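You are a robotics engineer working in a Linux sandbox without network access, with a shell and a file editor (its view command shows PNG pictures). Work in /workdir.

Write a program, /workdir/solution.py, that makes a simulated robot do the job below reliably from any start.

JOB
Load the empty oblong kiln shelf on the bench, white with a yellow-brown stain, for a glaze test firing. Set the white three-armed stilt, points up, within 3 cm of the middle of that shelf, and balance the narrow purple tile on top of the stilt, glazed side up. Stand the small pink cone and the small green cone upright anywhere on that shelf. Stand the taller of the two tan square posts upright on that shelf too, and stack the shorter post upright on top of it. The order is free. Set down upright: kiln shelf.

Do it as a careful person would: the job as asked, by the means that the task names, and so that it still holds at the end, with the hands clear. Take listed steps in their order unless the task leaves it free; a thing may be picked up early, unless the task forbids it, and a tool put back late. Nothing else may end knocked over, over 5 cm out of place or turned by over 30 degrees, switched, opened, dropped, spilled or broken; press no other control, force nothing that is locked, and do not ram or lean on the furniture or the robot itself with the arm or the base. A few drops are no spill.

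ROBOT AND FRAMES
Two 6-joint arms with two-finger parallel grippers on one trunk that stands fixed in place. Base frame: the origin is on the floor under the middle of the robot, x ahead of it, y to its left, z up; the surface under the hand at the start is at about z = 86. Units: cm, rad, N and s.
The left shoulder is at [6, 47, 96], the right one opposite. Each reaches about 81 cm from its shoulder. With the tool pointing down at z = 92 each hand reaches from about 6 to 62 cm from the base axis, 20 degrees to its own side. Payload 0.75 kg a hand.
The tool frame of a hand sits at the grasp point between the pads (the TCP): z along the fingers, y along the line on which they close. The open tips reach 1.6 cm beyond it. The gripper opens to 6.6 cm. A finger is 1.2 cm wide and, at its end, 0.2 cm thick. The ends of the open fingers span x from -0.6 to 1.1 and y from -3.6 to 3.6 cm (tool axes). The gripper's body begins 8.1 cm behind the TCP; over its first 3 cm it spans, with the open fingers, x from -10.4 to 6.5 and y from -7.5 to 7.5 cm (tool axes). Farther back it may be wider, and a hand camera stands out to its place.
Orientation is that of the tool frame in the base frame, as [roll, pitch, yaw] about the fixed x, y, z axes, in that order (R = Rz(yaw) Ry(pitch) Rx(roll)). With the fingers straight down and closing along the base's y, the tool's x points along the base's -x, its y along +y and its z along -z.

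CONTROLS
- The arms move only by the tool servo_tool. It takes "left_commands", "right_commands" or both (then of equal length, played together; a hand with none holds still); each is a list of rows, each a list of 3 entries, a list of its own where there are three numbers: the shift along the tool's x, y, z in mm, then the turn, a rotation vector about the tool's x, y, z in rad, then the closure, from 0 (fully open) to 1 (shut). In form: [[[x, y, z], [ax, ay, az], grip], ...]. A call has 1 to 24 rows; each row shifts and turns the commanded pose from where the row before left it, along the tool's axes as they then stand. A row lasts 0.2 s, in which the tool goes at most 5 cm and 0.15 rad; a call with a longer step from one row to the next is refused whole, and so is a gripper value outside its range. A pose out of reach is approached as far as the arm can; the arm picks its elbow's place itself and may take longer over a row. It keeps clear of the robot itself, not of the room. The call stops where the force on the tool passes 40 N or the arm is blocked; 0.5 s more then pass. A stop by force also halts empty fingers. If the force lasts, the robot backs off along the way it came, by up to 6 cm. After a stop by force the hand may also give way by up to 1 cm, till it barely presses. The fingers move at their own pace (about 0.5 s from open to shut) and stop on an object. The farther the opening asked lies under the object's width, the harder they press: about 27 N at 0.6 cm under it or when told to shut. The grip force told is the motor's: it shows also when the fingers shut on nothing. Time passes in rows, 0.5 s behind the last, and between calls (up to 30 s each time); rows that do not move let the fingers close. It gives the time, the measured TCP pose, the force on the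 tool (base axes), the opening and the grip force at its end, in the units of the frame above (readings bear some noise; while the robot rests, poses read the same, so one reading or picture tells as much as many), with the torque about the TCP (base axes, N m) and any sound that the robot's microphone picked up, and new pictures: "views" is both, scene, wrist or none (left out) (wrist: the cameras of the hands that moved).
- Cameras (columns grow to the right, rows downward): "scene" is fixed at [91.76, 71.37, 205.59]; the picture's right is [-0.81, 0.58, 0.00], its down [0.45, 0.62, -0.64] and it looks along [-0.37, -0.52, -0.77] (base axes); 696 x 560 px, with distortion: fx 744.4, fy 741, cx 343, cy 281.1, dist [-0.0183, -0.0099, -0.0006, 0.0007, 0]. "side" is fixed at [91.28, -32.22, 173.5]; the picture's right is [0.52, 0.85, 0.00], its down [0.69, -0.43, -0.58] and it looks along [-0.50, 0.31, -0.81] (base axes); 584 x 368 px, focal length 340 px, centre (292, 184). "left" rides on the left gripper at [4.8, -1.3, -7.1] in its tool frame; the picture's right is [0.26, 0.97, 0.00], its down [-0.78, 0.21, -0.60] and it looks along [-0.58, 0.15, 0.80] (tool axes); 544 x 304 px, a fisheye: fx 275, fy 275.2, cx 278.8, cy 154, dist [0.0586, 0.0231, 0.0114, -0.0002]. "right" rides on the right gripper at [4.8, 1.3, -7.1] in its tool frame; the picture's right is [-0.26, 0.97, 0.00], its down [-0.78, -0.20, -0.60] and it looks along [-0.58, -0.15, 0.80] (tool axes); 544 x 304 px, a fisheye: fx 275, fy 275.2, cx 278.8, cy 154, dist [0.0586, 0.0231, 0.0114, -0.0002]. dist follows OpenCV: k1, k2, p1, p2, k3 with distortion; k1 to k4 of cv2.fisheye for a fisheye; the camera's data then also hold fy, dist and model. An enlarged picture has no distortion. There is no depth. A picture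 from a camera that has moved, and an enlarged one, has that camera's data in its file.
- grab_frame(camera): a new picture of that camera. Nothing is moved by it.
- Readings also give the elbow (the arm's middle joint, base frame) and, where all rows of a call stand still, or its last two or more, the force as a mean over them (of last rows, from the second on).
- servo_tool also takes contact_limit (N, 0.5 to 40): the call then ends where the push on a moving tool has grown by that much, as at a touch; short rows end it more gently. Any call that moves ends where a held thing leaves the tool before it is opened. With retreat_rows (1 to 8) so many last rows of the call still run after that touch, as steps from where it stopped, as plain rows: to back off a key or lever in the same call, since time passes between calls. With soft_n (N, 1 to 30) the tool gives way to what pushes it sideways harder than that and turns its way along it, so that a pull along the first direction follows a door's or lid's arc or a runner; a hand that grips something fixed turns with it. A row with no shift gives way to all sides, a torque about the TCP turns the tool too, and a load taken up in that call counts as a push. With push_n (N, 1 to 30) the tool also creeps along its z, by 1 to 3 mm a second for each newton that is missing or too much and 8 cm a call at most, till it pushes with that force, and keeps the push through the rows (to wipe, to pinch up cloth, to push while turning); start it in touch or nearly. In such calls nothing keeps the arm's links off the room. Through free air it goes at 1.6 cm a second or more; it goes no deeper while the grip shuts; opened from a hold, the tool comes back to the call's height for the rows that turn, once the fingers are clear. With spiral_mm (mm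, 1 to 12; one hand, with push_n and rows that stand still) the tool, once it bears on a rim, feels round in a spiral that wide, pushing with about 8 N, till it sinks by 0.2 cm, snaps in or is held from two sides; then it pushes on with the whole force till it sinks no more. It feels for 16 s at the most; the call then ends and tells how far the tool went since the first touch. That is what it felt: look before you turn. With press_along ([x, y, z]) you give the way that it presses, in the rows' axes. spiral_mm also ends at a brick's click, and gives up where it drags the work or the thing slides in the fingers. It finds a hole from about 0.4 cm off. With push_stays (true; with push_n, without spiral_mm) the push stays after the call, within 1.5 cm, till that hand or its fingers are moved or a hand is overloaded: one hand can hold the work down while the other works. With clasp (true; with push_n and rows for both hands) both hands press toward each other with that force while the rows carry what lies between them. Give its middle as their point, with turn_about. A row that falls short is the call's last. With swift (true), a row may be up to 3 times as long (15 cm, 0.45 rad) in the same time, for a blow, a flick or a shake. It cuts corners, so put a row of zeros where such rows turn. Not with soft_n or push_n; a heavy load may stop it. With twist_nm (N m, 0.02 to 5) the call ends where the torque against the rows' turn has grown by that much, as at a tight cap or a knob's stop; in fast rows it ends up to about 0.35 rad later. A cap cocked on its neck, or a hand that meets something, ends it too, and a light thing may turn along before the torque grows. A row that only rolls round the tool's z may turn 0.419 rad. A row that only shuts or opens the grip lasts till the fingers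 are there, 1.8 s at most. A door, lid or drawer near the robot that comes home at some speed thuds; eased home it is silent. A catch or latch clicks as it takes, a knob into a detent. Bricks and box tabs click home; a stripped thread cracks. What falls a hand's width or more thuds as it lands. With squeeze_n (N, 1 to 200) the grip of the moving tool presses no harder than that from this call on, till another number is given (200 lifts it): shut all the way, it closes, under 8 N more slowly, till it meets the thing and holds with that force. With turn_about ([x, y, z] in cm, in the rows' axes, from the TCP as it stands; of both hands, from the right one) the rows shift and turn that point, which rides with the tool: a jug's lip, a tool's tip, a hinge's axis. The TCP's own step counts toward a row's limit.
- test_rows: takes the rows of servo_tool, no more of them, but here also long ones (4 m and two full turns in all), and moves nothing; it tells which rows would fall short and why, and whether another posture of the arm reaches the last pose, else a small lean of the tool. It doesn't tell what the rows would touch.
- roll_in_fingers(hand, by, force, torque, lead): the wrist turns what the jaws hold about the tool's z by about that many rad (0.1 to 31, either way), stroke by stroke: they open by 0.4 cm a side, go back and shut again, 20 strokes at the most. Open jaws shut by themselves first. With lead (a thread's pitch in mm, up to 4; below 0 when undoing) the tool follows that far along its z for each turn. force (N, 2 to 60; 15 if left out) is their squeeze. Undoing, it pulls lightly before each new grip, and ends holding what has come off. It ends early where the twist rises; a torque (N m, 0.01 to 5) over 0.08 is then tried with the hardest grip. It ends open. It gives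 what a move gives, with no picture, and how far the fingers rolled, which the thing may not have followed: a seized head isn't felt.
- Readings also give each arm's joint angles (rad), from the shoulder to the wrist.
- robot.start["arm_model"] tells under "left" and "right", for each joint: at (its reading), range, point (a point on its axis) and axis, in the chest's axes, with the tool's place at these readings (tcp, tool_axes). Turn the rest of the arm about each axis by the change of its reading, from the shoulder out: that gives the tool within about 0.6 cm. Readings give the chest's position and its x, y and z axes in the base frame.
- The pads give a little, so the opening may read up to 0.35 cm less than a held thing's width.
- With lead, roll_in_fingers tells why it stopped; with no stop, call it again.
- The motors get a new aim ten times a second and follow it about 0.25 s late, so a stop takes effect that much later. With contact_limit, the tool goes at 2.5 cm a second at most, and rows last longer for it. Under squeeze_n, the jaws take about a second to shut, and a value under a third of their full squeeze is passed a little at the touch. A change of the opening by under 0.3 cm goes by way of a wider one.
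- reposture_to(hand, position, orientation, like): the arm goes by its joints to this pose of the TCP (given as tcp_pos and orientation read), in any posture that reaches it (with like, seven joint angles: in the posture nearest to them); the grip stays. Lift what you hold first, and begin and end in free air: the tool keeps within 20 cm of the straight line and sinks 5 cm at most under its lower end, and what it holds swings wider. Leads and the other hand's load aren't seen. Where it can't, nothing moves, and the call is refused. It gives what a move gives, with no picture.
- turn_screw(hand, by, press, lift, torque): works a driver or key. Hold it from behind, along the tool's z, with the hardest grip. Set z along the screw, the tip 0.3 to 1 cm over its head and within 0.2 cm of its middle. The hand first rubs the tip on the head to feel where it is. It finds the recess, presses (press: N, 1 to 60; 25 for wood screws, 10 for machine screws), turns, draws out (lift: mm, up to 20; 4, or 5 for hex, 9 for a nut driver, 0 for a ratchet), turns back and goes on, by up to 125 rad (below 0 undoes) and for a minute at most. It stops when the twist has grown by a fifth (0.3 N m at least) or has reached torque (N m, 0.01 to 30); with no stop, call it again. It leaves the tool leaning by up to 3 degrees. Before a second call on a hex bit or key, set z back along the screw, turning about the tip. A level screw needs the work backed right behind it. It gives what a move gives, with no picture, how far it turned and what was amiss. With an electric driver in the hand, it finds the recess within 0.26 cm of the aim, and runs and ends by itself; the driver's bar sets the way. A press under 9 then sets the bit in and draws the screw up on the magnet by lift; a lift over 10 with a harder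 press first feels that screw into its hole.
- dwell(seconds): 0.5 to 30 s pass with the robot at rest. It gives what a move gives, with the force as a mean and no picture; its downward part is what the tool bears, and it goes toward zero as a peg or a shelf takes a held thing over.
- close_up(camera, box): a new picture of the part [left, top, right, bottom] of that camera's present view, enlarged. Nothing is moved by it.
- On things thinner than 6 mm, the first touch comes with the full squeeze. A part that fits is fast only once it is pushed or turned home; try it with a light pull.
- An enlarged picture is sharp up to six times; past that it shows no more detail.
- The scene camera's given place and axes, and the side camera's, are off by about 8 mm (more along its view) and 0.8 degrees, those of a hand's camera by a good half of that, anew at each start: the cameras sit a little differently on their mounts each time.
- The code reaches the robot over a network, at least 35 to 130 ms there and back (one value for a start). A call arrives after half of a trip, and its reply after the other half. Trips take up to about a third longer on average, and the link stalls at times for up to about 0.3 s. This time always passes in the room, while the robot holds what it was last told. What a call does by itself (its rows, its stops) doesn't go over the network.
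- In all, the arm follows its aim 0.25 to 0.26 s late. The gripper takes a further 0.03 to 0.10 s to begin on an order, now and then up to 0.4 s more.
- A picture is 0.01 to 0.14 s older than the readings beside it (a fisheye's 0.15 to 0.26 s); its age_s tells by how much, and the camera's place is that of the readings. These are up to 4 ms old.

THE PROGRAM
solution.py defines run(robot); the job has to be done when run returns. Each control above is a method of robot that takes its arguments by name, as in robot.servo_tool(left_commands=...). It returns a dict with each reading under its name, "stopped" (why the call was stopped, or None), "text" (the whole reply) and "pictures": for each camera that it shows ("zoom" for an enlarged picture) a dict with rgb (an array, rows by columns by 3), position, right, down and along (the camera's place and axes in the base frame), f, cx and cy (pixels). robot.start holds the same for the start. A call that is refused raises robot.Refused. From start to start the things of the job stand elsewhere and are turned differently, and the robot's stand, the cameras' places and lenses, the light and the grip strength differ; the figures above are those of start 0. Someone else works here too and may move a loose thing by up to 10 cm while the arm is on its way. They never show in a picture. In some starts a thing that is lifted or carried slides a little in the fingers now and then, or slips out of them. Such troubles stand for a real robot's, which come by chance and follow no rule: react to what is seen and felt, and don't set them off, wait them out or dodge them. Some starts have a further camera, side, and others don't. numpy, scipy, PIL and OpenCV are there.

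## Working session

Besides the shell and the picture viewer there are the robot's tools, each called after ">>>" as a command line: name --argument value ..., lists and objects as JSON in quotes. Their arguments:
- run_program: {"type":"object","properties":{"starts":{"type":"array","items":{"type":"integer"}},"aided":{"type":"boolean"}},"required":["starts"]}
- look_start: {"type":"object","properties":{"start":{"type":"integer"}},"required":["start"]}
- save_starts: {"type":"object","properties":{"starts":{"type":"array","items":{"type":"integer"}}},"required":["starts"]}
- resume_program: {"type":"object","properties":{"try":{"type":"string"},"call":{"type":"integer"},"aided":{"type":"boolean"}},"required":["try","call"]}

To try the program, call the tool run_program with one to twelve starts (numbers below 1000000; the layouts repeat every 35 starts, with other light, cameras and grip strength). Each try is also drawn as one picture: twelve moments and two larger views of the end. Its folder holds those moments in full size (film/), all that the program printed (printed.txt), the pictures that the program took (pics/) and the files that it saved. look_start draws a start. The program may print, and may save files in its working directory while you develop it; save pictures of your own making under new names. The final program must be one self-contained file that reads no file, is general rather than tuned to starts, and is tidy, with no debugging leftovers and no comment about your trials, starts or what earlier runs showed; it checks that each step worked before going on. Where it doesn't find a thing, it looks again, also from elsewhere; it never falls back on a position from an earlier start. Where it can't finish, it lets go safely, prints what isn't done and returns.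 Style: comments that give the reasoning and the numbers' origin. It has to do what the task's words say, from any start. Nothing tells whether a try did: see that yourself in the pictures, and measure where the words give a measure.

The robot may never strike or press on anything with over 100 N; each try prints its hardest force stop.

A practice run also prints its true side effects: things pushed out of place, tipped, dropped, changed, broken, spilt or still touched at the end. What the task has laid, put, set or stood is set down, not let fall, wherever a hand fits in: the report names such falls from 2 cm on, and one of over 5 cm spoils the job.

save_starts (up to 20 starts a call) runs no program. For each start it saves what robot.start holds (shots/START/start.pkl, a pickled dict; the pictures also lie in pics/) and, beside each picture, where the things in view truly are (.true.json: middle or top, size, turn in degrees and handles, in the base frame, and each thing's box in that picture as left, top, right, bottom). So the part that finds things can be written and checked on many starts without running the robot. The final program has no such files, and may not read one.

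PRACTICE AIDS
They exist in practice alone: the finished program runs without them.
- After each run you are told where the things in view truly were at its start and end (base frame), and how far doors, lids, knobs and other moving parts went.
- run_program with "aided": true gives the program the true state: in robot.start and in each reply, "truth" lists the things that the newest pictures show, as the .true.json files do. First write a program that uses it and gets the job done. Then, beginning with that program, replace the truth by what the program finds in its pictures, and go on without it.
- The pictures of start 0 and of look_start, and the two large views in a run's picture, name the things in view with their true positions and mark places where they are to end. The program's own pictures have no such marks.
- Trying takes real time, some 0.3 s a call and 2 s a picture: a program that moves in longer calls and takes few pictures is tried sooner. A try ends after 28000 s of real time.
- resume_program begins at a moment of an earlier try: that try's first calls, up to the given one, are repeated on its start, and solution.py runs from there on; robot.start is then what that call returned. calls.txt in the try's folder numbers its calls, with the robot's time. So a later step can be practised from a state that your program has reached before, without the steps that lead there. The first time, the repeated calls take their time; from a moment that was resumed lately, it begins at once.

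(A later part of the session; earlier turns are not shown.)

```bash
cd /workdir && cat dev/p2_shapes.py dev/p3_shelf.py dev/p4_map.py
```

```text
# ---------------------------------------------------------------------------
# The things' shapes, measured in close-ups. Origin: middle of the foot, z up.
# ---------------------------------------------------------------------------

def box(x0, x1, y0, y1, z0, z1):
    return np.array(list(itertools.product((x0, x1), (y0, y1), (z0, z1))), float)


def ring(radius, z, corners=8, x=0.0):
    angles = np.arange(corners) * 2 * np.pi / corners
    return np.c_[x + radius * np.cos(angles), radius * np.sin(angles), np.full(corners, z)]


class Shape:
    """Convex parts, and points along their edges and along marks on their faces.

    `core` lists points at which the thing shows its colour, and `symmetry` tells how often it looks
    the same in one turn.
    """

    def __init__(self, parts, marks=(), core=(), spacing=0.25, symmetry=1, outline=True):
        self.parts = [np.array(part, float) for part in parts]
        self.core, self.symmetry = np.array(core, float), symmetry
        self.corners = np.vstack(self.parts)
        self.height = self.corners[:, 2].max()
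        self.middle = np.array([0, 0, self.height / 2])
        self.radius = np.linalg.norm(self.corners - self.middle, axis=1).max()
        self.planes, edges = [], []
        for index, part in enumerate(self.parts):
            hull = ConvexHull(part)
            self.planes.append(np.unique(hull.equations.round(4), axis=0).astype(np.float32))
            for face, others in enumerate(hull.neighbors if outline else []):
                for k, other in enumerate(others):
                    normals = hull.equations[[face, other], :3]
                    if other > face and normals[0] @ normals[1] < 0.9999:
                        edges.append((*part[np.delete(hull.simplices[face], k)], *normals, index))
        for loop, normal in marks:
            edges += [(a, b, normal, normal, 0) for a, b in zip(loop, np.roll(loop, -1, 0))]
        rows = []
        for a, b, first, second, index in edges:
            length = np.linalg.norm(b - a)
            count = int(round(length / spacing))
            rows += [np.r_[a + (b - a) * (i + 0.5) / count, (b - a) / length, first, second, index]
                     for i in range(count)]
        rows = np.array(rows)
        self.points, self.tangents, self.first, self.second = np.split(rows[:, :12], 4, 1)
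        self.owner = rows[:, 12].astype(int)
        # Fewer points do for collision tests.
        points = np.vstack([self.corners, self.points])
        self.skin = points[np.unique(np.round(points / (3 * spacing)), axis=0, return_index=True)[1]]
        # A blunt edge shows only where it is part of the outline.
        creases = (self.first * self.second).sum(1)
        self.blunt = (creases > 0.65) & (creases < 0.99995)

    def hides(self, eye, points, owner=None):
        """Which points a part other than their own covers, all in the shape's frame."""
        hidden = np.zeros(len(points), bool)
        for index, planes in enumerate(self.planes):
            near = points @ planes[:, :3].T + planes[:, 3] - 0.01
            slope = (eye - points) @ planes[:, :3].T
            cut = -near / np.where(np.abs(slope) < 1e-9, 1e-9, slope)
            enter = np.where(slope < 0, cut, 0).max(1).clip(0)
            leave = np.where(slope >= 0, cut, 1).min(1).clip(None, 1)
            hidden |= (enter < leave) & (True if owner is None else owner != index)
        return hidden

    def visible(self, eye):
        first = ((eye - self.points) * self.first).sum(1) > 0
        second = ((eye - self.points) * self.second).sum(1) > 0
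        seen = np.where(self.blunt, first ^ second, first | second)
        if len(self.parts) > 1:
            seen[seen] = ~self.hides(eye, self.points[seen], self.owner[seen])
        return seen

    def distance(self, points):
        """How far points lie outside (beside corners, a little too low); below zero inside."""
        columns = np.ones((4, points.size // 3), np.float32)
        columns[:3] = points.reshape(-1, 3).T
        return np.min([(planes @ columns).max(0) for planes in self.planes], 0).reshape(points.shape[:-1])


def post_shape(width, height, bore):
    # The flanks bulge: the corners stand in by 5.5 % of the half width.
    half, corner = width / 2, width / 2 * 0.945
    section = [(corner * x, corner * y) for x in (-1, 1) for y in (-1, 1)]
    section += [(half, 0), (-half, 0), (0, half), (0, -half)]
    return Shape([[(x, y, z) for x, y in section for z in (0, height)]],
                 [(ring(bore, height, 16), UP), (ring(bore, 0, 16), -UP)],
                 np.vstack([ring(1.4, share * height, 4) for share in (0.2, 0.6, 1)]), 0.35, 4)


def three_times(points):
    return [np.array(points) @ rot([0, 0, k * 120 * DEG]).T for k in range(3)]


# The stilt's origin is its hub. Each arm carries a point 2.8 cm out.
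ARM_TOP = 1.05
STILT_PARTS = (three_times(box(0, 3.36, -0.58, 0.58, 0, ARM_TOP))
               + three_times(np.vstack([ring(0.37, ARM_TOP, x=2.8), ring(0.08, 2.3, x=2.8)])))
# A cone is a three-sided spike on a plate.
CONE_SHAPE = Shape([box(-1.68, 1.68, -1.28, 1.28, 0, 0.65),
                    [(0.61, 0, 0.65), (-0.75, 0.8, 0.65), (-0.75, -0.8, 0.65),
                     (0.7, 0, 6.15), (0.41, 0.18, 6.15), (0.41, -0.18, 6.15)]],
                   core=np.vstack([box(-1.15, 1.15, -0.8, 0.8, 0.65, 0.65)[::2],
                                   [(-0.2, 0, 1.5), (-0.05, 0, 2.5), (0.1, 0, 3.5)]]))
SHAPES = {
    "stilt": Shape(STILT_PARTS, core=np.vstack(three_times([(x, 0, ARM_TOP) for x in (0.5, 1.1, 1.7)])),
                   symmetry=3),
    "tile": Shape([box(-7.58, 7.58, -0.92, 0.92, 0, 0.94)],
                  core=[(x, 0, 0.94) for x in np.linspace(-7, 7, 9)], spacing=0.3, symmetry=2),
    "pink cone": CONE_SHAPE,
    "green cone": CONE_SHAPE,
    "tall post": post_shape(4.22, 10.15, 1.01),
    "short post": post_shape(3.84, 5.03, 0.91),
}
# The order of work: the far middle first, and the stack last, so that no arm has to pass it.
THINGS = list(SHAPES)

# The shelf is 50 x 25 x 2.2. Its white coat ends short of the tan rim, and that border is the
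# sharpest line on it.
SHELF_HALF, SHELF_HEIGHT = np.array([25.0, 12.5]), 2.2
COAT_HALF = np.array([24.17, 12.08])
SHELF_Z = BENCH_Z + SHELF_HEIGHT
SHAPES["shelf"] = Shape(
    [box(-SHELF_HALF[0], SHELF_HALF[0], -SHELF_HALF[1], SHELF_HALF[1], 0, SHELF_HEIGHT)],
    [(np.array([[*(COAT_HALF * signs), SHELF_HEIGHT] for signs in ((1, 1), (-1, 1), (-1, -1), (1, -1))]), UP)],
    spacing=0.6, symmetry=2, outline=False)


def silhouette(view, shape, frame, mask=None):
    """The pixels that the shape covers in that pose, drawn into the mask if one is given."""
    mask = np.zeros(view.usable.shape, np.uint8) if mask is None else mask
    for part in shape.parts:
        points = apply(frame, part)
        depth = (points - view.frame[:3, 3]) @ view.frame[:3, 2]
        if (depth < 1).all():
            continue
        # Corners behind the camera give way to the points where their edges leave its view.
        front, back = points[depth >= 1], points[depth < 1]
        share = (depth[depth >= 1, None] - 1) / (depth[depth >= 1, None] - depth[None, depth < 1])
        cuts = front[:, None] + share[..., None] * (back[None] - front[:, None])
        pixels = view.project(np.vstack([front, cuts.reshape(-1, 3)])).clip(-3e4, 3e4)
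        cv2.fillConvexPoly(mask, cv2.convexHull((pixels * 8).astype(np.int32)), 1, shift=3)
    return mask


def edge_matches(view, shape, frame, reach, others=(), whiteness=False):
    """Looks across the shape's visible edges, `reach` pixels each way, for the sharpest step.

    Gives the edge points (shape's frame), their normals and matches in the picture, and the steps'
    heights. With `whiteness`, only a fall from white on the way outward counts.
    """
    eye = view.frame[:3, 3]
    seen = shape.visible(apply(inverse(frame), eye))
    local, tangents = shape.points[seen], shape.tangents[seen]
    points = apply(frame, local)
    pixels = view.project(points)
    along = view.project(points + 0.05 * tangents @ frame[:3, :3].T) - pixels
    along /= np.linalg.norm(along, axis=1, keepdims=True) + 1e-9
    normals = along[:, ::-1] * [-1, 1]
    keep = (points - eye) @ view.frame[:3, 2] > 2
    for side in (-1, 0, 1):
        keep &= view.shows(pixels + side * (reach + 2) * normals)
    for other_shape, other_frame in others:
        back = inverse(other_frame)
        keep &= ~other_shape.hides(apply(back, eye), apply(back, points))
    local, pixels, along, normals = local[keep], pixels[keep], along[keep], normals[keep]
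    if not len(local):
        return local, normals, pixels, np.zeros(0)
    steps = np.arange(-int(reach) - 2, int(reach) + 3)
    line = pixels[:, None] + steps[None, :, None] * normals[:, None]
    profile = sum(sample(view.rgb, line + t * along[:, None]) for t in (-1.5, 0, 1.5)) / 3
    if whiteness:
        # The rim has about half the coat's blue; what is darker still must not count again.
        blue = (profile[..., 2] / (profile[..., 2].max(1, keepdims=True) + 10)).clip(0.5)
        strength = (blue[:, :-2] - blue[:, 2:]).clip(0)
    else:
        # A change of hue marks an outline more surely than one of brightness, as shadows have too.
        change = np.log((profile[:, 2:] + 25) / (profile[:, :-2] + 25))
        mean = change.mean(-1, keepdims=True)
        strength = np.sqrt(mean[..., 0] ** 2 + 3 * ((change - mean) ** 2).sum(-1))
    nearness = np.exp(-0.5 * (steps[2:-2] / (0.8 * reach)) ** 2)
    peaks = (strength[:, 1:-1] >= strength[:, 2:]) & (strength[:, 1:-1] >= strength[:, :-2])
    best = (np.sqrt(strength[:, 1:-1]) * peaks * nearness).argmax(1) + 1
    rows = np.arange(len(best))
    before, peak, after = (strength[rows, best + k] for k in (-1, 0, 1))
    offset = steps[best + 1] + (0.5 * (after - before) / (2 * peak - before - after + 1e-6)).clip(-0.5, 0.5)
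    return local, normals, pixels + offset[:, None] * normals, peak * peaks[rows, best - 1]


def edge_misses(view, matches, frame, camera=None):
    """How far, in pixels, the edges in that pose lie from their matches."""
    local, normals, matched, _ = matches
    return ((view.project(apply(frame, local), camera) - matched) * normals).sum(1)


def strong(matches, least=0.05):
    keep = matches[3] > least
    return tuple(part[keep] for part in matches)


# ---------------------------------------------------------------------------
# Finding the shelf
# ---------------------------------------------------------------------------

def plane_grid(x0, x1, y0, y1, z, step):
    """Points of a level plane; rows run along y and columns along x."""
    x, y = np.meshgrid(np.arange(x0, x1, step), np.arange(y0, y1, step))
    return np.stack([x, y, np.full_like(x, z)], -1)


def tones(rgb):
    """Brightness, redness and yellowness as log ratios, which light and exposure only shift."""
    red, green, blue = np.moveaxis(np.log(rgb + 8), -1, 0)
    return np.stack([(red + green + blue) / 3, red - green, green - blue], -1)


def wood_tone(view):
    """The bench's tone in this picture: the median over the strip in front of the shelves."""
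    pixels = view.project(plane_grid(26, 50, -60, 60, BENCH_Z, 0.7))
    values = tones(sample(view.rgb, pixels)[view.shows(pixels)])
    return np.median(values[values[:, 0] > np.percentile(values[:, 0], 75) - 0.7], 0)


def find_shelf(view):
    """The pose of the oblong white patch that is as large as the shelf's coat, or None."""
    step = 0.5
    grid = plane_grid(25, 105, -75, 75, SHELF_Z, step)
    pixels = view.project(grid)
    tone = tones(sample(view.rgb, pixels)) - wood_tone(view)
    # Against the wood, the coat is brighter by about 0.37, less red by 0.13, less yellow by 0.16.
    known = view.shows(pixels) & (tone[..., 0] > -0.8)
    white = known & (tone[..., 0] > 0.08) & (tone[..., 1] < -0.05) & (tone[..., 2] < -0.06)
    votes = np.where(white, 1, np.where(known, -0.5, 0)).astype(np.float32)
    span = np.arange(-29, 29.1, step)
    offsets = np.stack(np.meshgrid(span, span), -1)
    best = (-np.inf,)
    for yaw in np.arange(0, 180, 3) * DEG:
        outside = (np.abs(offsets @ rot([0, 0, yaw])[:2, :2]) - COAT_HALF).max(-1)
        # White inside and none in a band round it, which rules out the larger cream shelf.
        stencil = np.where(outside < 0, 1, np.where(outside < 2.5, -1.5, 0)).astype(np.float32)
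        score = cv2.filter2D(votes, -1, stencil, borderType=cv2.BORDER_CONSTANT)
        at = np.unravel_index(score.argmax(), score.shape)
        best = max(best, (score[at] / (stencil > 0).sum(), *grid[at][:2], yaw))
    return flat_pose(best[1], best[2], BENCH_Z, best[3]) if best[0] > 0.45 else None


def fit_shelf(view, frame, others=(), level=False):
    """Fits the coat's border. Gives the shelf's pose and the share of the border that fits.

    With `level`, the camera's height and tilt are set too: the oblong's known size fixes them far
    better than the 0.8 cm and 0.8 degrees to which they are given.
    """
    shape, given, scale = SHAPES["shelf"], view.frame, view.pixels_per_cm(frame[:3, 3])
    spread = [5, 5, 0.2] + ([1.2, 0.02, 0.02] if level else [1e-5] * 3)

    def poses(x):
        # The camera turns about the shelf, so that levelling leaves the shelf where it is.
        pivot = pose(np.eye(3), frame[:3, 3])
        return (nudged(frame, np.array([x[0], x[1], 0, 0, 0, x[2]])),
                nudged(pivot, np.array([0, 0, x[3], x[4], x[5], 0])) @ inverse(pivot) @ given)

    x = np.zeros(6)
    for reach in (2.0, 1.0, 0.4, 0.25):
        matches = edge_matches(view, shape, poses(x)[0], max(reach * scale, 3), others, whiteness=True)
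        found = strong(matches, 0.04)
        if len(found[0]) < 20:
            view.frame = given
            return frame, 0.0
        x, _ = robust_fit(lambda p: edge_misses(view, found, *poses(p)), x, spread,
                          max(0.15 * reach * scale, 0.4))
        view.frame = poses(x)[1]
    close = np.abs(edge_misses(view, found, poses(x)[0])) < max(0.15 * scale, 1.0)
    return poses(x)[0], close.sum() / len(matches[0])


# ---------------------------------------------------------------------------
# Where a hand's camera truly is: its picture is matched with a map of the bench's scratches and
# the shelf's stains, drawn from the scene camera
# ---------------------------------------------------------------------------

MAP_STEP = 0.1      # cm a cell: about the width of a scratch


def relief(view, points, usable):
    """The fine markings at the points of a plane, evened in contrast, and where they are known."""
    pixels = view.project(points)
    known = view.shows(pixels, usable) & ((points - view.frame[:3, 3]) @ view.frame[:3, 2] > 2)
    # Scratches and stains stand out most in blue.
    level = np.log(0.3 * view.rgb[..., 1] + 0.7 * view.rgb[..., 2] + 15)
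    cell = np.linalg.norm(np.gradient(pixels, axis=0), axis=-1)
    values = np.where(cell > 1.7, sample(blur(level, 1.0), pixels), sample(level, pixels))
    weight = known.astype(np.float32)

    def mean(image, sigma):
        return blur(image * weight, sigma) / (blur(weight, sigma) + 1e-4)

    fine = mean(values, 0.8) - mean(values, 4.0)
    return fine / np.sqrt(mean(fine ** 2, 8.0) + 0.006 ** 2) * weight, known


class PlaneMap:
    """The markings of one level surface, in that surface's own frame."""

    def __init__(self, view, frame, extent, z, usable):
        self.points = plane_grid(*extent, z, MAP_STEP).astype(np.float32)
        self.marks, self.known = relief(view, apply(frame, self.points), usable)

    def matches(self, view, frame, usable, reach, half=16):
        """Patches that the view and the map share, sought within `reach` cm.

        Gives their places in the base frame, their pixels, and for each two weighted directions in
        the plane: a patch with one straight scratch tells nothing along it.
        """
        eye = apply(inverse(frame), view.frame[:3, 3])
        height = eye[2] - self.points[0, 0, 2]
        # Beyond three and a half times the camera's height the plane is seen too flat.
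        limit = min(3.5 * height, 42)
        rough = self.points[::10, ::10]
        near = view.shows(view.project(apply(frame, rough)), usable) & self.known[::10, ::10]
        near &= np.linalg.norm(rough - eye, axis=-1) < limit
        if near.sum() < 8:
            return []
        rows, columns = np.nonzero(near)
        top, left = max(10 * rows.min() - 10, 0), max(10 * columns.min() - 10, 0)
        points = self.points[top:10 * rows.max() + 10, left:10 * columns.max() + 10]
        marks, known = relief(view, apply(frame, points), usable)
        known &= np.linalg.norm(points - eye, axis=-1) < limit
        share = cv2.blur(known.astype(np.float32), (2 * half + 1,) * 2, borderType=cv2.BORDER_CONSTANT)
        margin = int(reach / MAP_STEP) + 1
        padded = np.pad(self.marks, margin)
        stride = int(np.clip(np.sqrt(known.sum() / 220), 0.6 * half, 2 * half))
        found = []
        for row in range(half, marks.shape[0] - half, stride):
            for column in range(half, marks.shape[1] - half, stride):
                if share[row, column] < 0.8:
                    continue
                patch = marks[row - half:row + half + 1, column - half:column + half + 1]
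                r, c, size = top + row - half, left + column - half, 2 * (half + margin) + 1
                window = padded[r:r + size, c:c + size]
                if patch.std() < 0.5 or window.std() < 0.3:
                    continue
                score = cv2.matchTemplate(window, patch, cv2.TM_CCOEFF_NORMED)
                _, peak, _, (x, y) = cv2.minMaxLoc(score)
                if peak < 0.45 or not (0 < x < 2 * margin and 0 < y < 2 * margin):
                    continue
                s = score[y - 1:y + 2, x - 1:x + 2]
                cross = (s[0, 2] + s[2, 0] - s[0, 0] - s[2, 2]) / 4
                bend = np.array([[2 * peak - s[1, 0] - s[1, 2], cross], [cross, 2 * peak - s[0, 1] - s[2, 1]]])
                fine = np.linalg.solve(bend + 0.01 * np.eye(2), [s[1, 2] - s[1, 0], s[2, 1] - s[0, 1]]) / 2
                sharpness, axes = np.linalg.eigh(bend)
                place = points[row, column] + np.r_[np.array([x, y]) - margin + fine.clip(-1, 1), 0] * MAP_STEP
                found.append((apply(frame, place), view.project(apply(frame, points[row, column])),
                              np.sqrt((sharpness / 0.15).clip(0.02, 1))[:, None] * axes.T @ frame[:2, :2].T))
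        return found


def bare_wood(view):
    """Pixels whose surroundings have the wood's tone; other things' tops lie off its plane."""
    small = cv2.resize(view.rgb, None, fx=0.25, fy=0.25, interpolation=cv2.INTER_AREA)
    tone = tones(cv2.medianBlur(small, 5)) - wood_tone(view)
    tint = tone[..., 1] - 0.6 * tone[..., 2]
    wood = (tone[..., 0] > -0.7) & (tone[..., 0] < 0.3) & (tint > -0.06) & (tint < 0.12)
    return cv2.resize(grow(wood, -1).astype(np.uint8), tuple(view.size), interpolation=cv2.INTER_NEAREST) > 0


def patch_misses(view, found, camera):
    """How far, in cm on their plane, the patches' pixels point beside their places."""
    places, pixels, weights = found
    rays = np.c_[(pixels - view.centre) / view.focal, np.ones(len(pixels))] @ camera[:3, :3].T
    hits = camera[:3, 3] + rays * (places[:, 2:] - camera[2, 3]) / np.minimum(rays[:, 2:], -0.02)
    return np.einsum("nij,nj->ni", weights, (hits - places)[:, :2])


def consensus(view, found, spread):
    """The camera step that most patches agree on, by trying the steps that random triples ask for."""
    base = patch_misses(view, found, view.frame)
    slopes = np.stack([(patch_misses(view, found, nudged(view.frame, 1e-3 * e)) - base) / 1e-3
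                       for e in np.eye(6)], -1)
    picks = np.random.default_rng(0).integers(len(base), size=(600, 3))
    a, b = slopes[picks].reshape(-1, 6, 6) / 0.1, base[picks].reshape(-1, 6, 1) / 0.1
    steps = -np.linalg.solve(a.transpose(0, 2, 1) @ a + np.diag(spread ** -2.0), a.transpose(0, 2, 1) @ b)[..., 0]
    misses = np.linalg.norm(base + np.einsum("nij,kj->kni", slopes, steps), axis=-1)
    best = (np.exp(-(misses / 0.25) ** 2).sum(1) - 0.3 * ((steps / spread) ** 2).sum(1)).argmax()
    return steps[best], misses[best] < 0.35


def locate_camera(view, surfaces, shelf, others, spread):
    """Moves the view's frame to where the maps and the shelf's border put it.

    `surfaces` lists (map, frame, usable pixels). Gives the covariance of the result, or None with
    the frame unchanged if too few patches agree.
    """
    given, spread = view.frame, np.asarray(spread, float)
    height = max(given[2, 3] - BENCH_Z, 8)
    first = min(2 * (spread[0] + 1.5 * height * spread[3]), 5.0)
    for reach in ([first] if first > 1 else []) + [1.0, 0.4]:
        found = [match for plane, frame, usable in surfaces
                 for match in plane.matches(view, frame, usable(view), reach)]
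        if len(found) < 6:
            view.frame = given
            return None
        found = tuple(np.array(part) for part in zip(*found))
        if reach > 0.5:
            step, agree = consensus(view, found, spread if reach > 1 else spread / 2)
            view.frame = nudged(view.frame, step)
            found = tuple(part[agree] for part in found)
        border = strong(edge_matches(view, SHAPES["shelf"], shelf, {1.0: 10, 0.4: 4}.get(reach, 0), others,
                                     whiteness=True), 0.12) if reach <= 1 else None

        def residuals(x):
            camera = nudged(given, x)
            misses = patch_misses(view, found, camera).ravel() / 0.04
            return misses if border is None else np.r_[misses, edge_misses(view, border, shelf, camera) / 0.8]

        x, covariance = robust_fit(residuals, difference(view.frame, given), spread, 1.0 if reach < 0.5 else 2.5)
        view.frame = nudged(given, x)
    close = np.linalg.norm(patch_misses(view, found, view.frame), axis=1) < 0.1
    if close.sum() < 8 or close.mean() < 0.5:
        view.frame = given
        return None
    return covariance
```

```bash
cd /workdir && cat dev/p5_find.py dev/p6_chain.py dev/p7_arm.py
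```

```text
# ---------------------------------------------------------------------------
# Finding the small things: by colour first, then by their outlines
# ---------------------------------------------------------------------------

def ramp(values, low, high):
    return np.clip((values - low) / (high - low), 0, 1)


def likeness(view, name, points):
    """From 0 to 1, how well the picture has that thing's colour at the points; NaN where unseen.

    In redness and yellowness against the wood, white is (-0.12, -0.16), purple (0.05, -0.55), pink
    (0, -0.12) to (0.3, 0) in shade, green (-0.22, 0) and tan (-0.05, 0.2) to (0.2, 0.55) in shade.
    """
    pixels = view.project(points)
    flat = np.resize(pixels, (pixels.size // 2000 + 1, 1000, 2))
    rgb = sample(view.smooth, flat).reshape(-1, 3)[:pixels.size // 2].reshape(points.shape)
    _, red, yellow = np.moveaxis(tones(rgb) - view.wood, -1, 0)
    if name == "stilt":
        like = ramp(-red - yellow, 0.05, 0.16) * ramp(-np.abs(red - yellow), -0.18, -0.1)
    elif name == "tile":
        like = ramp(-yellow, 0.2, 0.33)
    elif name == "pink cone":
        like = ramp(red - yellow, 0.04, 0.1) * ramp(yellow, -0.35, -0.25) * ramp(red, -0.1, -0.05)
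    elif name == "green cone":
        like = ramp(0.7 * yellow - red, 0.06, 0.13) * ramp(-red, 0.03, 0.1)
    else:
        like = ramp(yellow - red, 0.09, 0.18) * ramp(yellow, 0.06, 0.12)
    ahead = (points - view.frame[:3, 3]) @ view.frame[:3, 2] > 2
    return np.where(view.shows(pixels) & ahead, like, np.nan)


def edge_field(view, points, radius):
    """Round the points, the strength of edges in eight directions, at 5 pixels a cm and spread by one."""
    scale, pixels = view.pixels_per_cm(points.mean(0)), view.project(points)
    zoom = min(5 / scale, 1.0)
    low = np.clip(pixels.min(0) - 1.4 * radius * scale, 0, view.size - 24).astype(int)
    high = np.clip(pixels.max(0) + 1.4 * radius * scale, low + 24, view.size).astype(int)
    crop = view.rgb[low[1]:high[1], low[0]:high[0]]
    small = cv2.resize(crop, tuple(np.ceil((high - low) * zoom).astype(int) + 1), interpolation=cv2.INTER_AREA)
    level = np.log(blur(small, 0.6) + 25)
    mean = level.mean(-1, keepdims=True)
    down, right = np.gradient(np.concatenate([mean, 1.7 * (level - mean)], -1), axis=(0, 1))
    xx, xy, yy = (right * right).sum(-1), (right * down).sum(-1), (down * down).sum(-1)
    field = []
    for angle in np.arange(8, dtype=np.float32) * np.pi / 8:
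        across = xx * np.cos(angle) ** 2 + xy * np.sin(2 * angle) + yy * np.sin(angle) ** 2
        strength = (np.sqrt(across.clip(0)) - 1.5 * np.sqrt((xx + yy - across).clip(0))).clip(0)
        field.append(cv2.dilate(strength / (strength + 0.03), np.ones((3, 3))))
    return np.array(field), low, np.array(small.shape[1::-1]) / (high - low)


def guesses(view, name, rest, places, count):
    """The likeliest poses of a thing that lies as `rest` has it at one of the places."""
    shape = SHAPES[name]
    core = apply(rest, shape.core)
    axis = np.outer(np.percentile(core[:, 2], [10, 50, 90]), UP)
    places = places[np.nan_to_num(likeness(view, name, places[:, None] + axis)).max(1) > 0.5]
    if not len(places):
        return []
    # Seen from afar, the same edges show over a wide block of places.
    size = 0.2 * np.linalg.norm(places - view.frame[:3, 3], axis=1).min()
    blocks = np.unique(np.c_[places[:, :2] // size, places[:, 2]], axis=0, return_inverse=True)[1].ravel()
    period = 2 * np.pi / (shape.symmetry if rest[2, 2] > 0.9 else 1)
    yaws = np.linspace(0, period, int(period * max(np.linalg.norm(core[:, :2], axis=1).max(), 1.8) / 0.5), False)
    found = []
    for block in range(blocks.max() + 1):
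        spots = places[blocks == block]
        middle = spots.mean(0)
        field, low, zoom = edge_field(view, spots + apply(rest, shape.middle), shape.radius)
        for yaw in yaws:
            frame = flat_pose(*middle, yaw) @ rest
            seen = np.nonzero(shape.visible(apply(inverse(frame), view.frame[:3, 3])))[0]
            seen = seen[::len(seen) // 45 + 1]
            points = apply(frame, shape.points[seen])
            along = view.project(points + 0.05 * shape.tangents[seen] @ frame[:3, :3].T) - view.project(points)
            bins = np.round(np.arctan2(along[:, 0], -along[:, 1]) * 8 / np.pi).astype(int) % 8
            pixels = view.project(points + (spots - middle)[:, None])
            cells = ((pixels - low + 0.5) * zoom).astype(int).clip(0, np.array(field.shape[:0:-1]) - 1)
            edges = np.where(view.shows(pixels), field[bins, cells[..., 1], cells[..., 0]], 0.3).mean(1)
            colour = likeness(view, name, apply(frame, shape.core) + (spots - middle)[:, None])
            score = edges * (0.3 + np.nan_to_num(colour, nan=0.3).mean(1))
            found += [(score[i], yaw, *spots[i]) for i in np.argsort(-score)[:3]]
    best = []
    for _, yaw, *place in sorted(found, reverse=True):
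        frame = flat_pose(*place, yaw) @ rest
        if all(np.linalg.norm(frame[:3, 3] - other[:3, 3]) > 1.5
               or abs(wrap(yaw - yaw_of(other @ inverse(rest)), period)) > 0.5 for other in best):
            best.append(frame)
            if len(best) == count:
                break
    return best


ON_A_SURFACE = [1.0, 1.0, 1e-4, 1e-5, 1e-5, 0.3]    # free to slide and to turn about the vertical


def fit_thing(view, name, frame, others=(), freedom=ON_A_SURFACE, axes=None, reaches=(0.6, 0.3, 0.15)):
    """Fits the thing's edges. Gives its pose, how well that fits (0 to 1) and the share in view.

    `freedom` is how far it may shift along and turn about the axes (by default, the base's).
    """
    shape = SHAPES[name]
    axes = pose(np.eye(3), frame[:3, 3]) if axes is None else axes
    local = inverse(axes) @ frame
    scale = view.pixels_per_cm(apply(frame, shape.middle))

    def placed(x):
        return axes @ nudged(np.eye(4), x) @ local

    x = np.zeros(6)
    for reach in reaches:
        found = strong(edge_matches(view, shape, placed(x), max(reach * scale, 2), others), 0.035)
        if len(found[0]) < 10:
            break
        weight = np.sqrt(np.minimum(found[3] / 0.15, 1))
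        x, _ = robust_fit(lambda p: weight * edge_misses(view, found, placed(p)), x, freedom,
                          max(0.2 * reach * scale, 0.5), 4)
    frame = placed(x)
    matches = edge_matches(view, shape, frame, max(0.2 * scale, 3), others)
    share = len(matches[0]) / max(shape.visible(apply(inverse(frame), view.frame[:3, 3])).sum(), 1)
    colour = likeness(view, name, apply(frame, shape.core))
    if len(matches[0]) < 10 or np.isnan(colour).all():
        return frame, 0.0, 0.0
    near = ramp(-np.abs(edge_misses(view, matches, frame)) / max(0.07 * scale, 0.8), -2, -1)
    support = (near * ramp(matches[3], 0.02, 0.08)).mean()
    return frame, support * ramp(np.nanmean(colour), 0.1, 0.5), share
# ---------------------------------------------------------------------------
# An arm's geometry. Joint order: waist, shoulder, elbow, forearm roll, wrist pitch, tool roll.
# ---------------------------------------------------------------------------

JOINTS = [0, 1, 3, 4, 5, 6]     # the readings list a seventh joint, which is fixed
TOOL_IN_LINK = np.array([[0.0, 0, 1], [0, 1, 0], [-1, 0, 0]])


def turns(axis, angles):
    """Rotation matrices about one coordinate axis for an array of angles."""
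    angles = np.asarray(angles, float)
    i, j = (axis + 1) % 3, (axis + 2) % 3
    result = np.zeros(angles.shape + (3, 3))
    result[..., axis, axis] = 1
    result[..., i, i] = result[..., j, j] = np.cos(angles)
    result[..., j, i], result[..., i, j] = np.sin(angles), -np.sin(angles)
    return result


def tool_turn(heading, lean):
    """Fingers down, tipped by `lean` toward the heading; the camera is on the side behind."""
    return turns(2, heading) @ turns(1, np.pi / 2 - np.asarray(lean)) @ TOOL_IN_LINK


def poses(turn, place):
    """Like pose, for arrays."""
    result = np.zeros(np.broadcast_shapes(turn.shape[:-2], np.shape(place)[:-1]) + (4, 4))
    result[..., :3, :3], result[..., :3, 3], result[..., 3, 3] = turn, place, 1
    return result


class Chain:
    """Closed-form kinematics of the arm as its motors see it; works on arrays of postures."""

    def __init__(self, model, chest):
        at, points = np.array(model["at"])[JOINTS], np.array(model["point"])[JOINTS]
        self.limits = np.array(model["range"])[JOINTS]
        self.mirror = np.sign(model["axis"][0][2])
        self.shoulder = points[1] + [0, 0, chest[2]]
        links = np.array([points[2] - points[1], points[4] - points[2], model["tcp"] - points[4]])
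        self.lengths = np.linalg.norm(links, axis=1)
        flat = links @ turns(2, self.mirror * at[0])
        self.zero = np.arctan2(-flat[:2, 2], flat[:2, 0]) - [at[1], at[1] + at[2]]

    def forward(self, q):
        """The tool's pose, the elbow and the wrist."""
        q = np.moveaxis(np.asarray(q, float), -1, 0)
        waist = turns(2, self.mirror * q[0])
        upper, fore = waist @ turns(1, self.zero[0] + q[1]), waist @ turns(1, self.zero[1] + q[1] + q[2])
        hand = fore @ turns(0, self.mirror * q[3]) @ turns(1, q[4]) @ turns(0, self.mirror * q[5])
        elbow = self.shoulder + self.lengths[0] * upper[..., 0]
        wrist = elbow + self.lengths[1] * fore[..., 0]
        return poses(hand @ TOOL_IN_LINK, wrist + self.lengths[2] * hand[..., 0]), elbow, wrist

    def backward(self, tool):
        """The posture with the elbow up and the wrist bent down; out of reach, the arm is straight."""
        hand = tool[..., :3, :3] @ TOOL_IN_LINK.T
        x, y, z = np.moveaxis(tool[..., :3, 3] - self.lengths[2] * hand[..., 0] - self.shoulder, -1, 0)
        a, b = self.lengths[:2]
        azimuth = np.arctan2(y, x)
        bend = np.arccos(np.clip((x * x + y * y + z * z - a * a - b * b) / (2 * a * b), -1, 1))
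        upper = np.arctan2(-z, np.hypot(x, y)) - np.arctan2(b * np.sin(bend), a + b * np.cos(bend))
        m = np.swapaxes(turns(2, azimuth) @ turns(1, upper + bend), -1, -2) @ hand
        return np.stack([self.mirror * azimuth, upper - self.zero[0], bend + self.zero[0] - self.zero[1],
                         self.mirror * np.arctan2(m[..., 1, 0], -m[..., 2, 0]),
                         np.arccos(m[..., 0, 0].clip(-1, 1)),
                         self.mirror * np.arctan2(m[..., 0, 1], m[..., 0, 2])], -1)


# ---------------------------------------------------------------------------
# The hand, in its tool frame, measured in close-ups
# ---------------------------------------------------------------------------

OPEN = 6.6
# The pads slope back by 5 degrees, so the fingers hold with the edges of their tips, which are 1 cm
# long. This is the middle between those edges.
PINCH = np.array([0.35, 0.0, 1.6])
# Slices through a finger: z, the span in x, and the span in y counted from the tip's inner edge.
FINGER = [(1.61, -0.13, 0.83, 0.01, 0.2), (-2.4, -1.55, 1.66, 0.39, 1.9), (-3.6, -2.0, 1.95, 0.5, 2.35),
          (-5.2, -2.75, 2.9, 0.62, 2.6), (-7.5, -2.1, 2.1, 0.7, 2.7)]
# The rail, the wrist and the two camera housings, each with 0.5 cm to spare.
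HAND_BODY = [box(-2.7, 2.7, -8, 8, -10.8, -7.2), np.vstack([ring(4.2, -22.5), ring(4.2, -10)])] + [
    [(x, y, z) for x, z in profile for y in (-2.9, 2.9)] for profile in (
        [(2, -7.5), (5.7, -6.2), (6.9, -8), (5.5, -9.6), (2, -9.6)],
        [(-4, -8.3), (-10.4, -8.8), (-12.1, -12), (-7.6, -14.5), (-2, -13.5)])]


def fingers(gap, slices=FINGER):
    return [[(x, side * (gap / 2 + y), z) for z, x0, x1, y0, y1 in slices for x in (x0, x1) for y in (y0, y1)]
            for side in (-1, 1)]


@functools.cache
def hand_shape(gap):
    return Shape(fingers(gap) + HAND_BODY, spacing=0.55)


def fit_mount(view, gap):
    """Where a hand's camera sits, from the outlines of the open fingers; None if they don't show.

    The view's frame is the camera's given pose in the tool frame, which is off by about 0.5 cm.
    """
    shape, given = Shape(fingers(gap, FINGER[:2]), spacing=0.12), view.frame
    shape.blunt[:] = True
    best = (0.7, None)
    for start in itertools.product((0, -0.5, 0.5), repeat=2):
        x = np.r_[start, np.zeros(4)]
        for reach in (14, 8, 3):
            view.frame = nudged(given, x)
            matches = edge_matches(view, shape, np.eye(4), reach)
            # The model's cut through the fingers is no real edge.
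            matches = tuple(part[matches[0][:, 2] > FINGER[1][0] + 0.05] for part in matches)
            found = strong(matches, 0.2)
            x, _ = robust_fit(lambda p: edge_misses(view, found, np.eye(4), nudged(given, p)), x,
                              [0.5] * 3 + [0.008] * 3, max(0.15 * reach, 0.5), 4)
        close = np.abs(edge_misses(view, found, np.eye(4), nudged(given, x))) < 0.8
        if close.sum() > 60 and close.sum() / len(matches[0]) > best[0]:
            best = (close.sum() / len(matches[0]), nudged(given, x))
        if best[0] > 0.9:
            break
    return best[1]


# ---------------------------------------------------------------------------
# Driving an arm
# ---------------------------------------------------------------------------

class Trouble(Exception):
    """A step did not go as planned; the job goes on from a fresh look."""


# Half the play that friction leaves between a joint's aim and its angle, found by driving each joint
# to and fro, and taken a little low so that a correction does not overshoot.
FRICTION = np.array([0.002, 0.014, 0.006, 0.002, 0.002, 0.002])
# How far the six joints' zeros and the scene camera's frame (shift, turn) may be off.
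CALIBRATION_SPREAD = np.array([0.04, 0.02, 0.02, 0.06, 0.04, 0.05, 2.5, 2.5, 0.2, 0.003, 0.003, 0.015])


class Arm:
    """One arm: what it was last told, what its motors read, and where its tool truly is.

    Postures are motor readings. Poses are in the scene camera's frame, in which the things are known.
    """

    def __init__(self, robot, name):
        self.robot, self.name = robot, name
        self.chain = Chain(robot.start["arm_model"][name], robot.start["chest position"])
        self.read(robot.start)
        self.told, self.grip = self.reading, 0.0
        self.given_mount = inverse(self.reading) @ View(robot.start["pictures"][name]).frame
        # Per joint: the way it last went, where it last went on, and what its aim must lead it by.
        self.way, self.anchor, self.lead = np.zeros(6), self.q.copy(), np.zeros(6)
        self.offsets, self.base, self.mount, self.sightings = np.zeros(6), np.eye(4), None, []

    def read(self, reply):
        turn = Rotation.from_euler("xyz", reply[self.name + "_orientation"]).as_matrix()
        self.reading = pose(turn, reply[self.name + "_tcp_pos"])
        self.q, self.gap = self.chain.backward(self.reading), reply[self.name + "_finger_gap"]

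    def tool(self, q=None):
        return self.base @ self.chain.forward((self.q if q is None else q) + self.offsets)[0]

    def posture(self, tool):
        return self.chain.backward(inverse(self.base) @ tool) - self.offsets

    def calibrate(self, tool, covariance):
        """Takes in a sighting of the tool's true pose. The readings' error is a fixed angle a joint."""
        floor = np.diag([0.06] * 3 + [0.0015] * 3) ** 2
        self.sightings.append((self.q, tool, np.linalg.inv(np.linalg.cholesky(covariance + floor))))
        postures = np.array([sighting[0] for sighting in self.sightings])

        def residuals(x):
            tools = nudged(np.eye(4), x[6:]) @ self.chain.forward(postures + x[:6])[0]
            return np.concatenate([weight @ difference(seen, model)
                                   for model, (_, seen, weight) in zip(tools, self.sightings)])

        # Unweighted rounds first: at the outset every sighting looks like an outlier.
        x, _ = robust_fit(lambda p: residuals(p) / 5, np.zeros(12), CALIBRATION_SPREAD, 10, 1)
        x, _ = robust_fit(residuals, x, CALIBRATION_SPREAD, 1.5, 6)
        self.offsets, self.base = x[:6], nudged(np.eye(4), x[6:])
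        # What is left, such as the bending under a load, holds near this posture.
        model = self.tool()
        rest = floor @ np.linalg.solve(floor + covariance, difference(tool, model))
        self.base = nudged(model, rest) @ inverse(model) @ self.base

    def send(self, rows):
        for first in range(0, len(rows), 24):
            reply = self.robot.servo_tool(**{self.name + "_commands": rows[first:first + 24]})
            self.read(reply)
            if reply["stopped"] or "out of reach" in reply["text"]:
                # The robot now counts further rows from where the tool is.
                self.told, self.anchor = self.reading, self.q.copy()
                raise Trouble(reply["stopped"] or f"the {self.name} arm fell short")

    def rest_rows(self, count):
        return [[[0, 0, 0], [0, 0, 0], self.grip]] * count

    def play(self, postures, rest):
        """One row a posture. Each joint is aimed beyond it by the friction of the way it goes."""
        rows = []
        for q in postures:
            # A step of the encoders, 1.5 mrad, is no reason to turn round.
            moved = np.abs(q - self.anchor) > 0.0016
            self.way[moved], self.anchor[moved] = np.sign(q - self.anchor)[moved], q[moved]
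            aim = q + self.lead + self.way * FRICTION
            # The shoulder sags by about 0.3 mrad for each cm that the wrist is out beyond 25.
            aim[1] -= 3e-4 * (np.linalg.norm((self.chain.forward(q)[2] - self.chain.shoulder)[:2]) - 25)
            target = self.chain.forward(aim)[0]
            step = difference(target, self.told)
            parts = int(max(np.linalg.norm(step[:3]) / 4.9, np.linalg.norm(step[3:]) / 0.147)) + 1
            for _ in range(parts):
                axes = self.told[:3, :3].T
                rows.append([(10 * axes @ step[:3] / parts).tolist(), (axes @ step[3:] / parts).tolist(), self.grip])
                self.told = nudged(self.told, step / parts)
        self.send(rows + self.rest_rows(rest))

    def follow(self, path, speed, rest=0):
        """Along closely spaced postures, easing in and out, at up to `speed` cm/s or 0.03 rad a cm."""
        tools = self.chain.forward(path)[0]
        steps = np.array([difference(b, a) for a, b in zip(tools, tools[1:])])
        lengths = np.r_[0, np.cumsum(1e-6 + np.maximum(np.linalg.norm(steps[:, :3], axis=1),
                                                       np.linalg.norm(steps[:, 3:], axis=1) / 0.03))]
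        # Easing makes the fastest row 1.5 times the mean; a long way is split over calls.
        rows = 1.5 * lengths[-1] / (0.2 * speed)
        calls = int(rows / 19) + 1
        share = np.linspace(0, 1, int(rows / calls) + 3)[1:]
        for call in range(calls):
            at = (call + share ** 2 * (3 - 2 * share)) / calls * lengths[-1]
            postures = np.array([np.interp(at, lengths, joint) for joint in path.T]).T
            self.play(postures, rest if call == calls - 1 else 1)
            self.lead += 0.8 * (postures[-1] - self.q).clip(-0.02, 0.02) * (rest > 0 and call == calls - 1)

    def line(self, tool):
        """Postures along the straight way from where the tool is to that pose."""
        start = self.tool()
        step = difference(tool, start)
        return self.posture(np.array([nudged(start, share * step) for share in np.linspace(0, 1, 12)]))

    def miss(self, tool):
        """From where the fingertips are to where that pose has them."""
        return apply(tool, PINCH) - apply(self.tool(), PINCH)

    def move(self, tool, speed=6.0, within=0.4, tries=3):
        """Straight to the pose, then corrected till the fingertips are within that many cm of it."""
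        self.follow(self.line(tool), speed, 2)
        goal = self.posture(tool)
        for _ in range(tries):
            if np.linalg.norm(self.miss(tool)) < within:
                break
            self.play([goal], 2)
            self.lead += 0.8 * (goal - self.q).clip(-0.02, 0.02)

    def open_to(self, gap):
        self.grip = float(np.clip(1 - gap / OPEN, 0, 1))
        self.send(self.rest_rows(3))

    def picture(self):
        """A wide view from the hand, without distortion, with the fingers masked."""
        # The picture is up to 0.26 s old, and the arm creeps for about a second after a move.
        self.send(self.rest_rows(1))
        view = View(self.robot.close_up(camera=self.name, box=[60, 0, 484, 304])["pictures"]["zoom"])
        self.q = self.chain.backward(view.frame @ inverse(self.given_mount))
        view.frame = self.given_mount
        if self.mount is None and self.gap > 6:
            self.mount = fit_mount(view, self.gap)
        view.frame = self.given_mount if self.mount is None else self.mount
        hand = grow(silhouette(view, hand_shape(round(self.gap, 1)), np.eye(4)), 4)
        view.usable = ~grow(hand & (view.smooth.max(-1) < 75), 3)
        view.frame = self.tool() @ view.frame
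        return view
```

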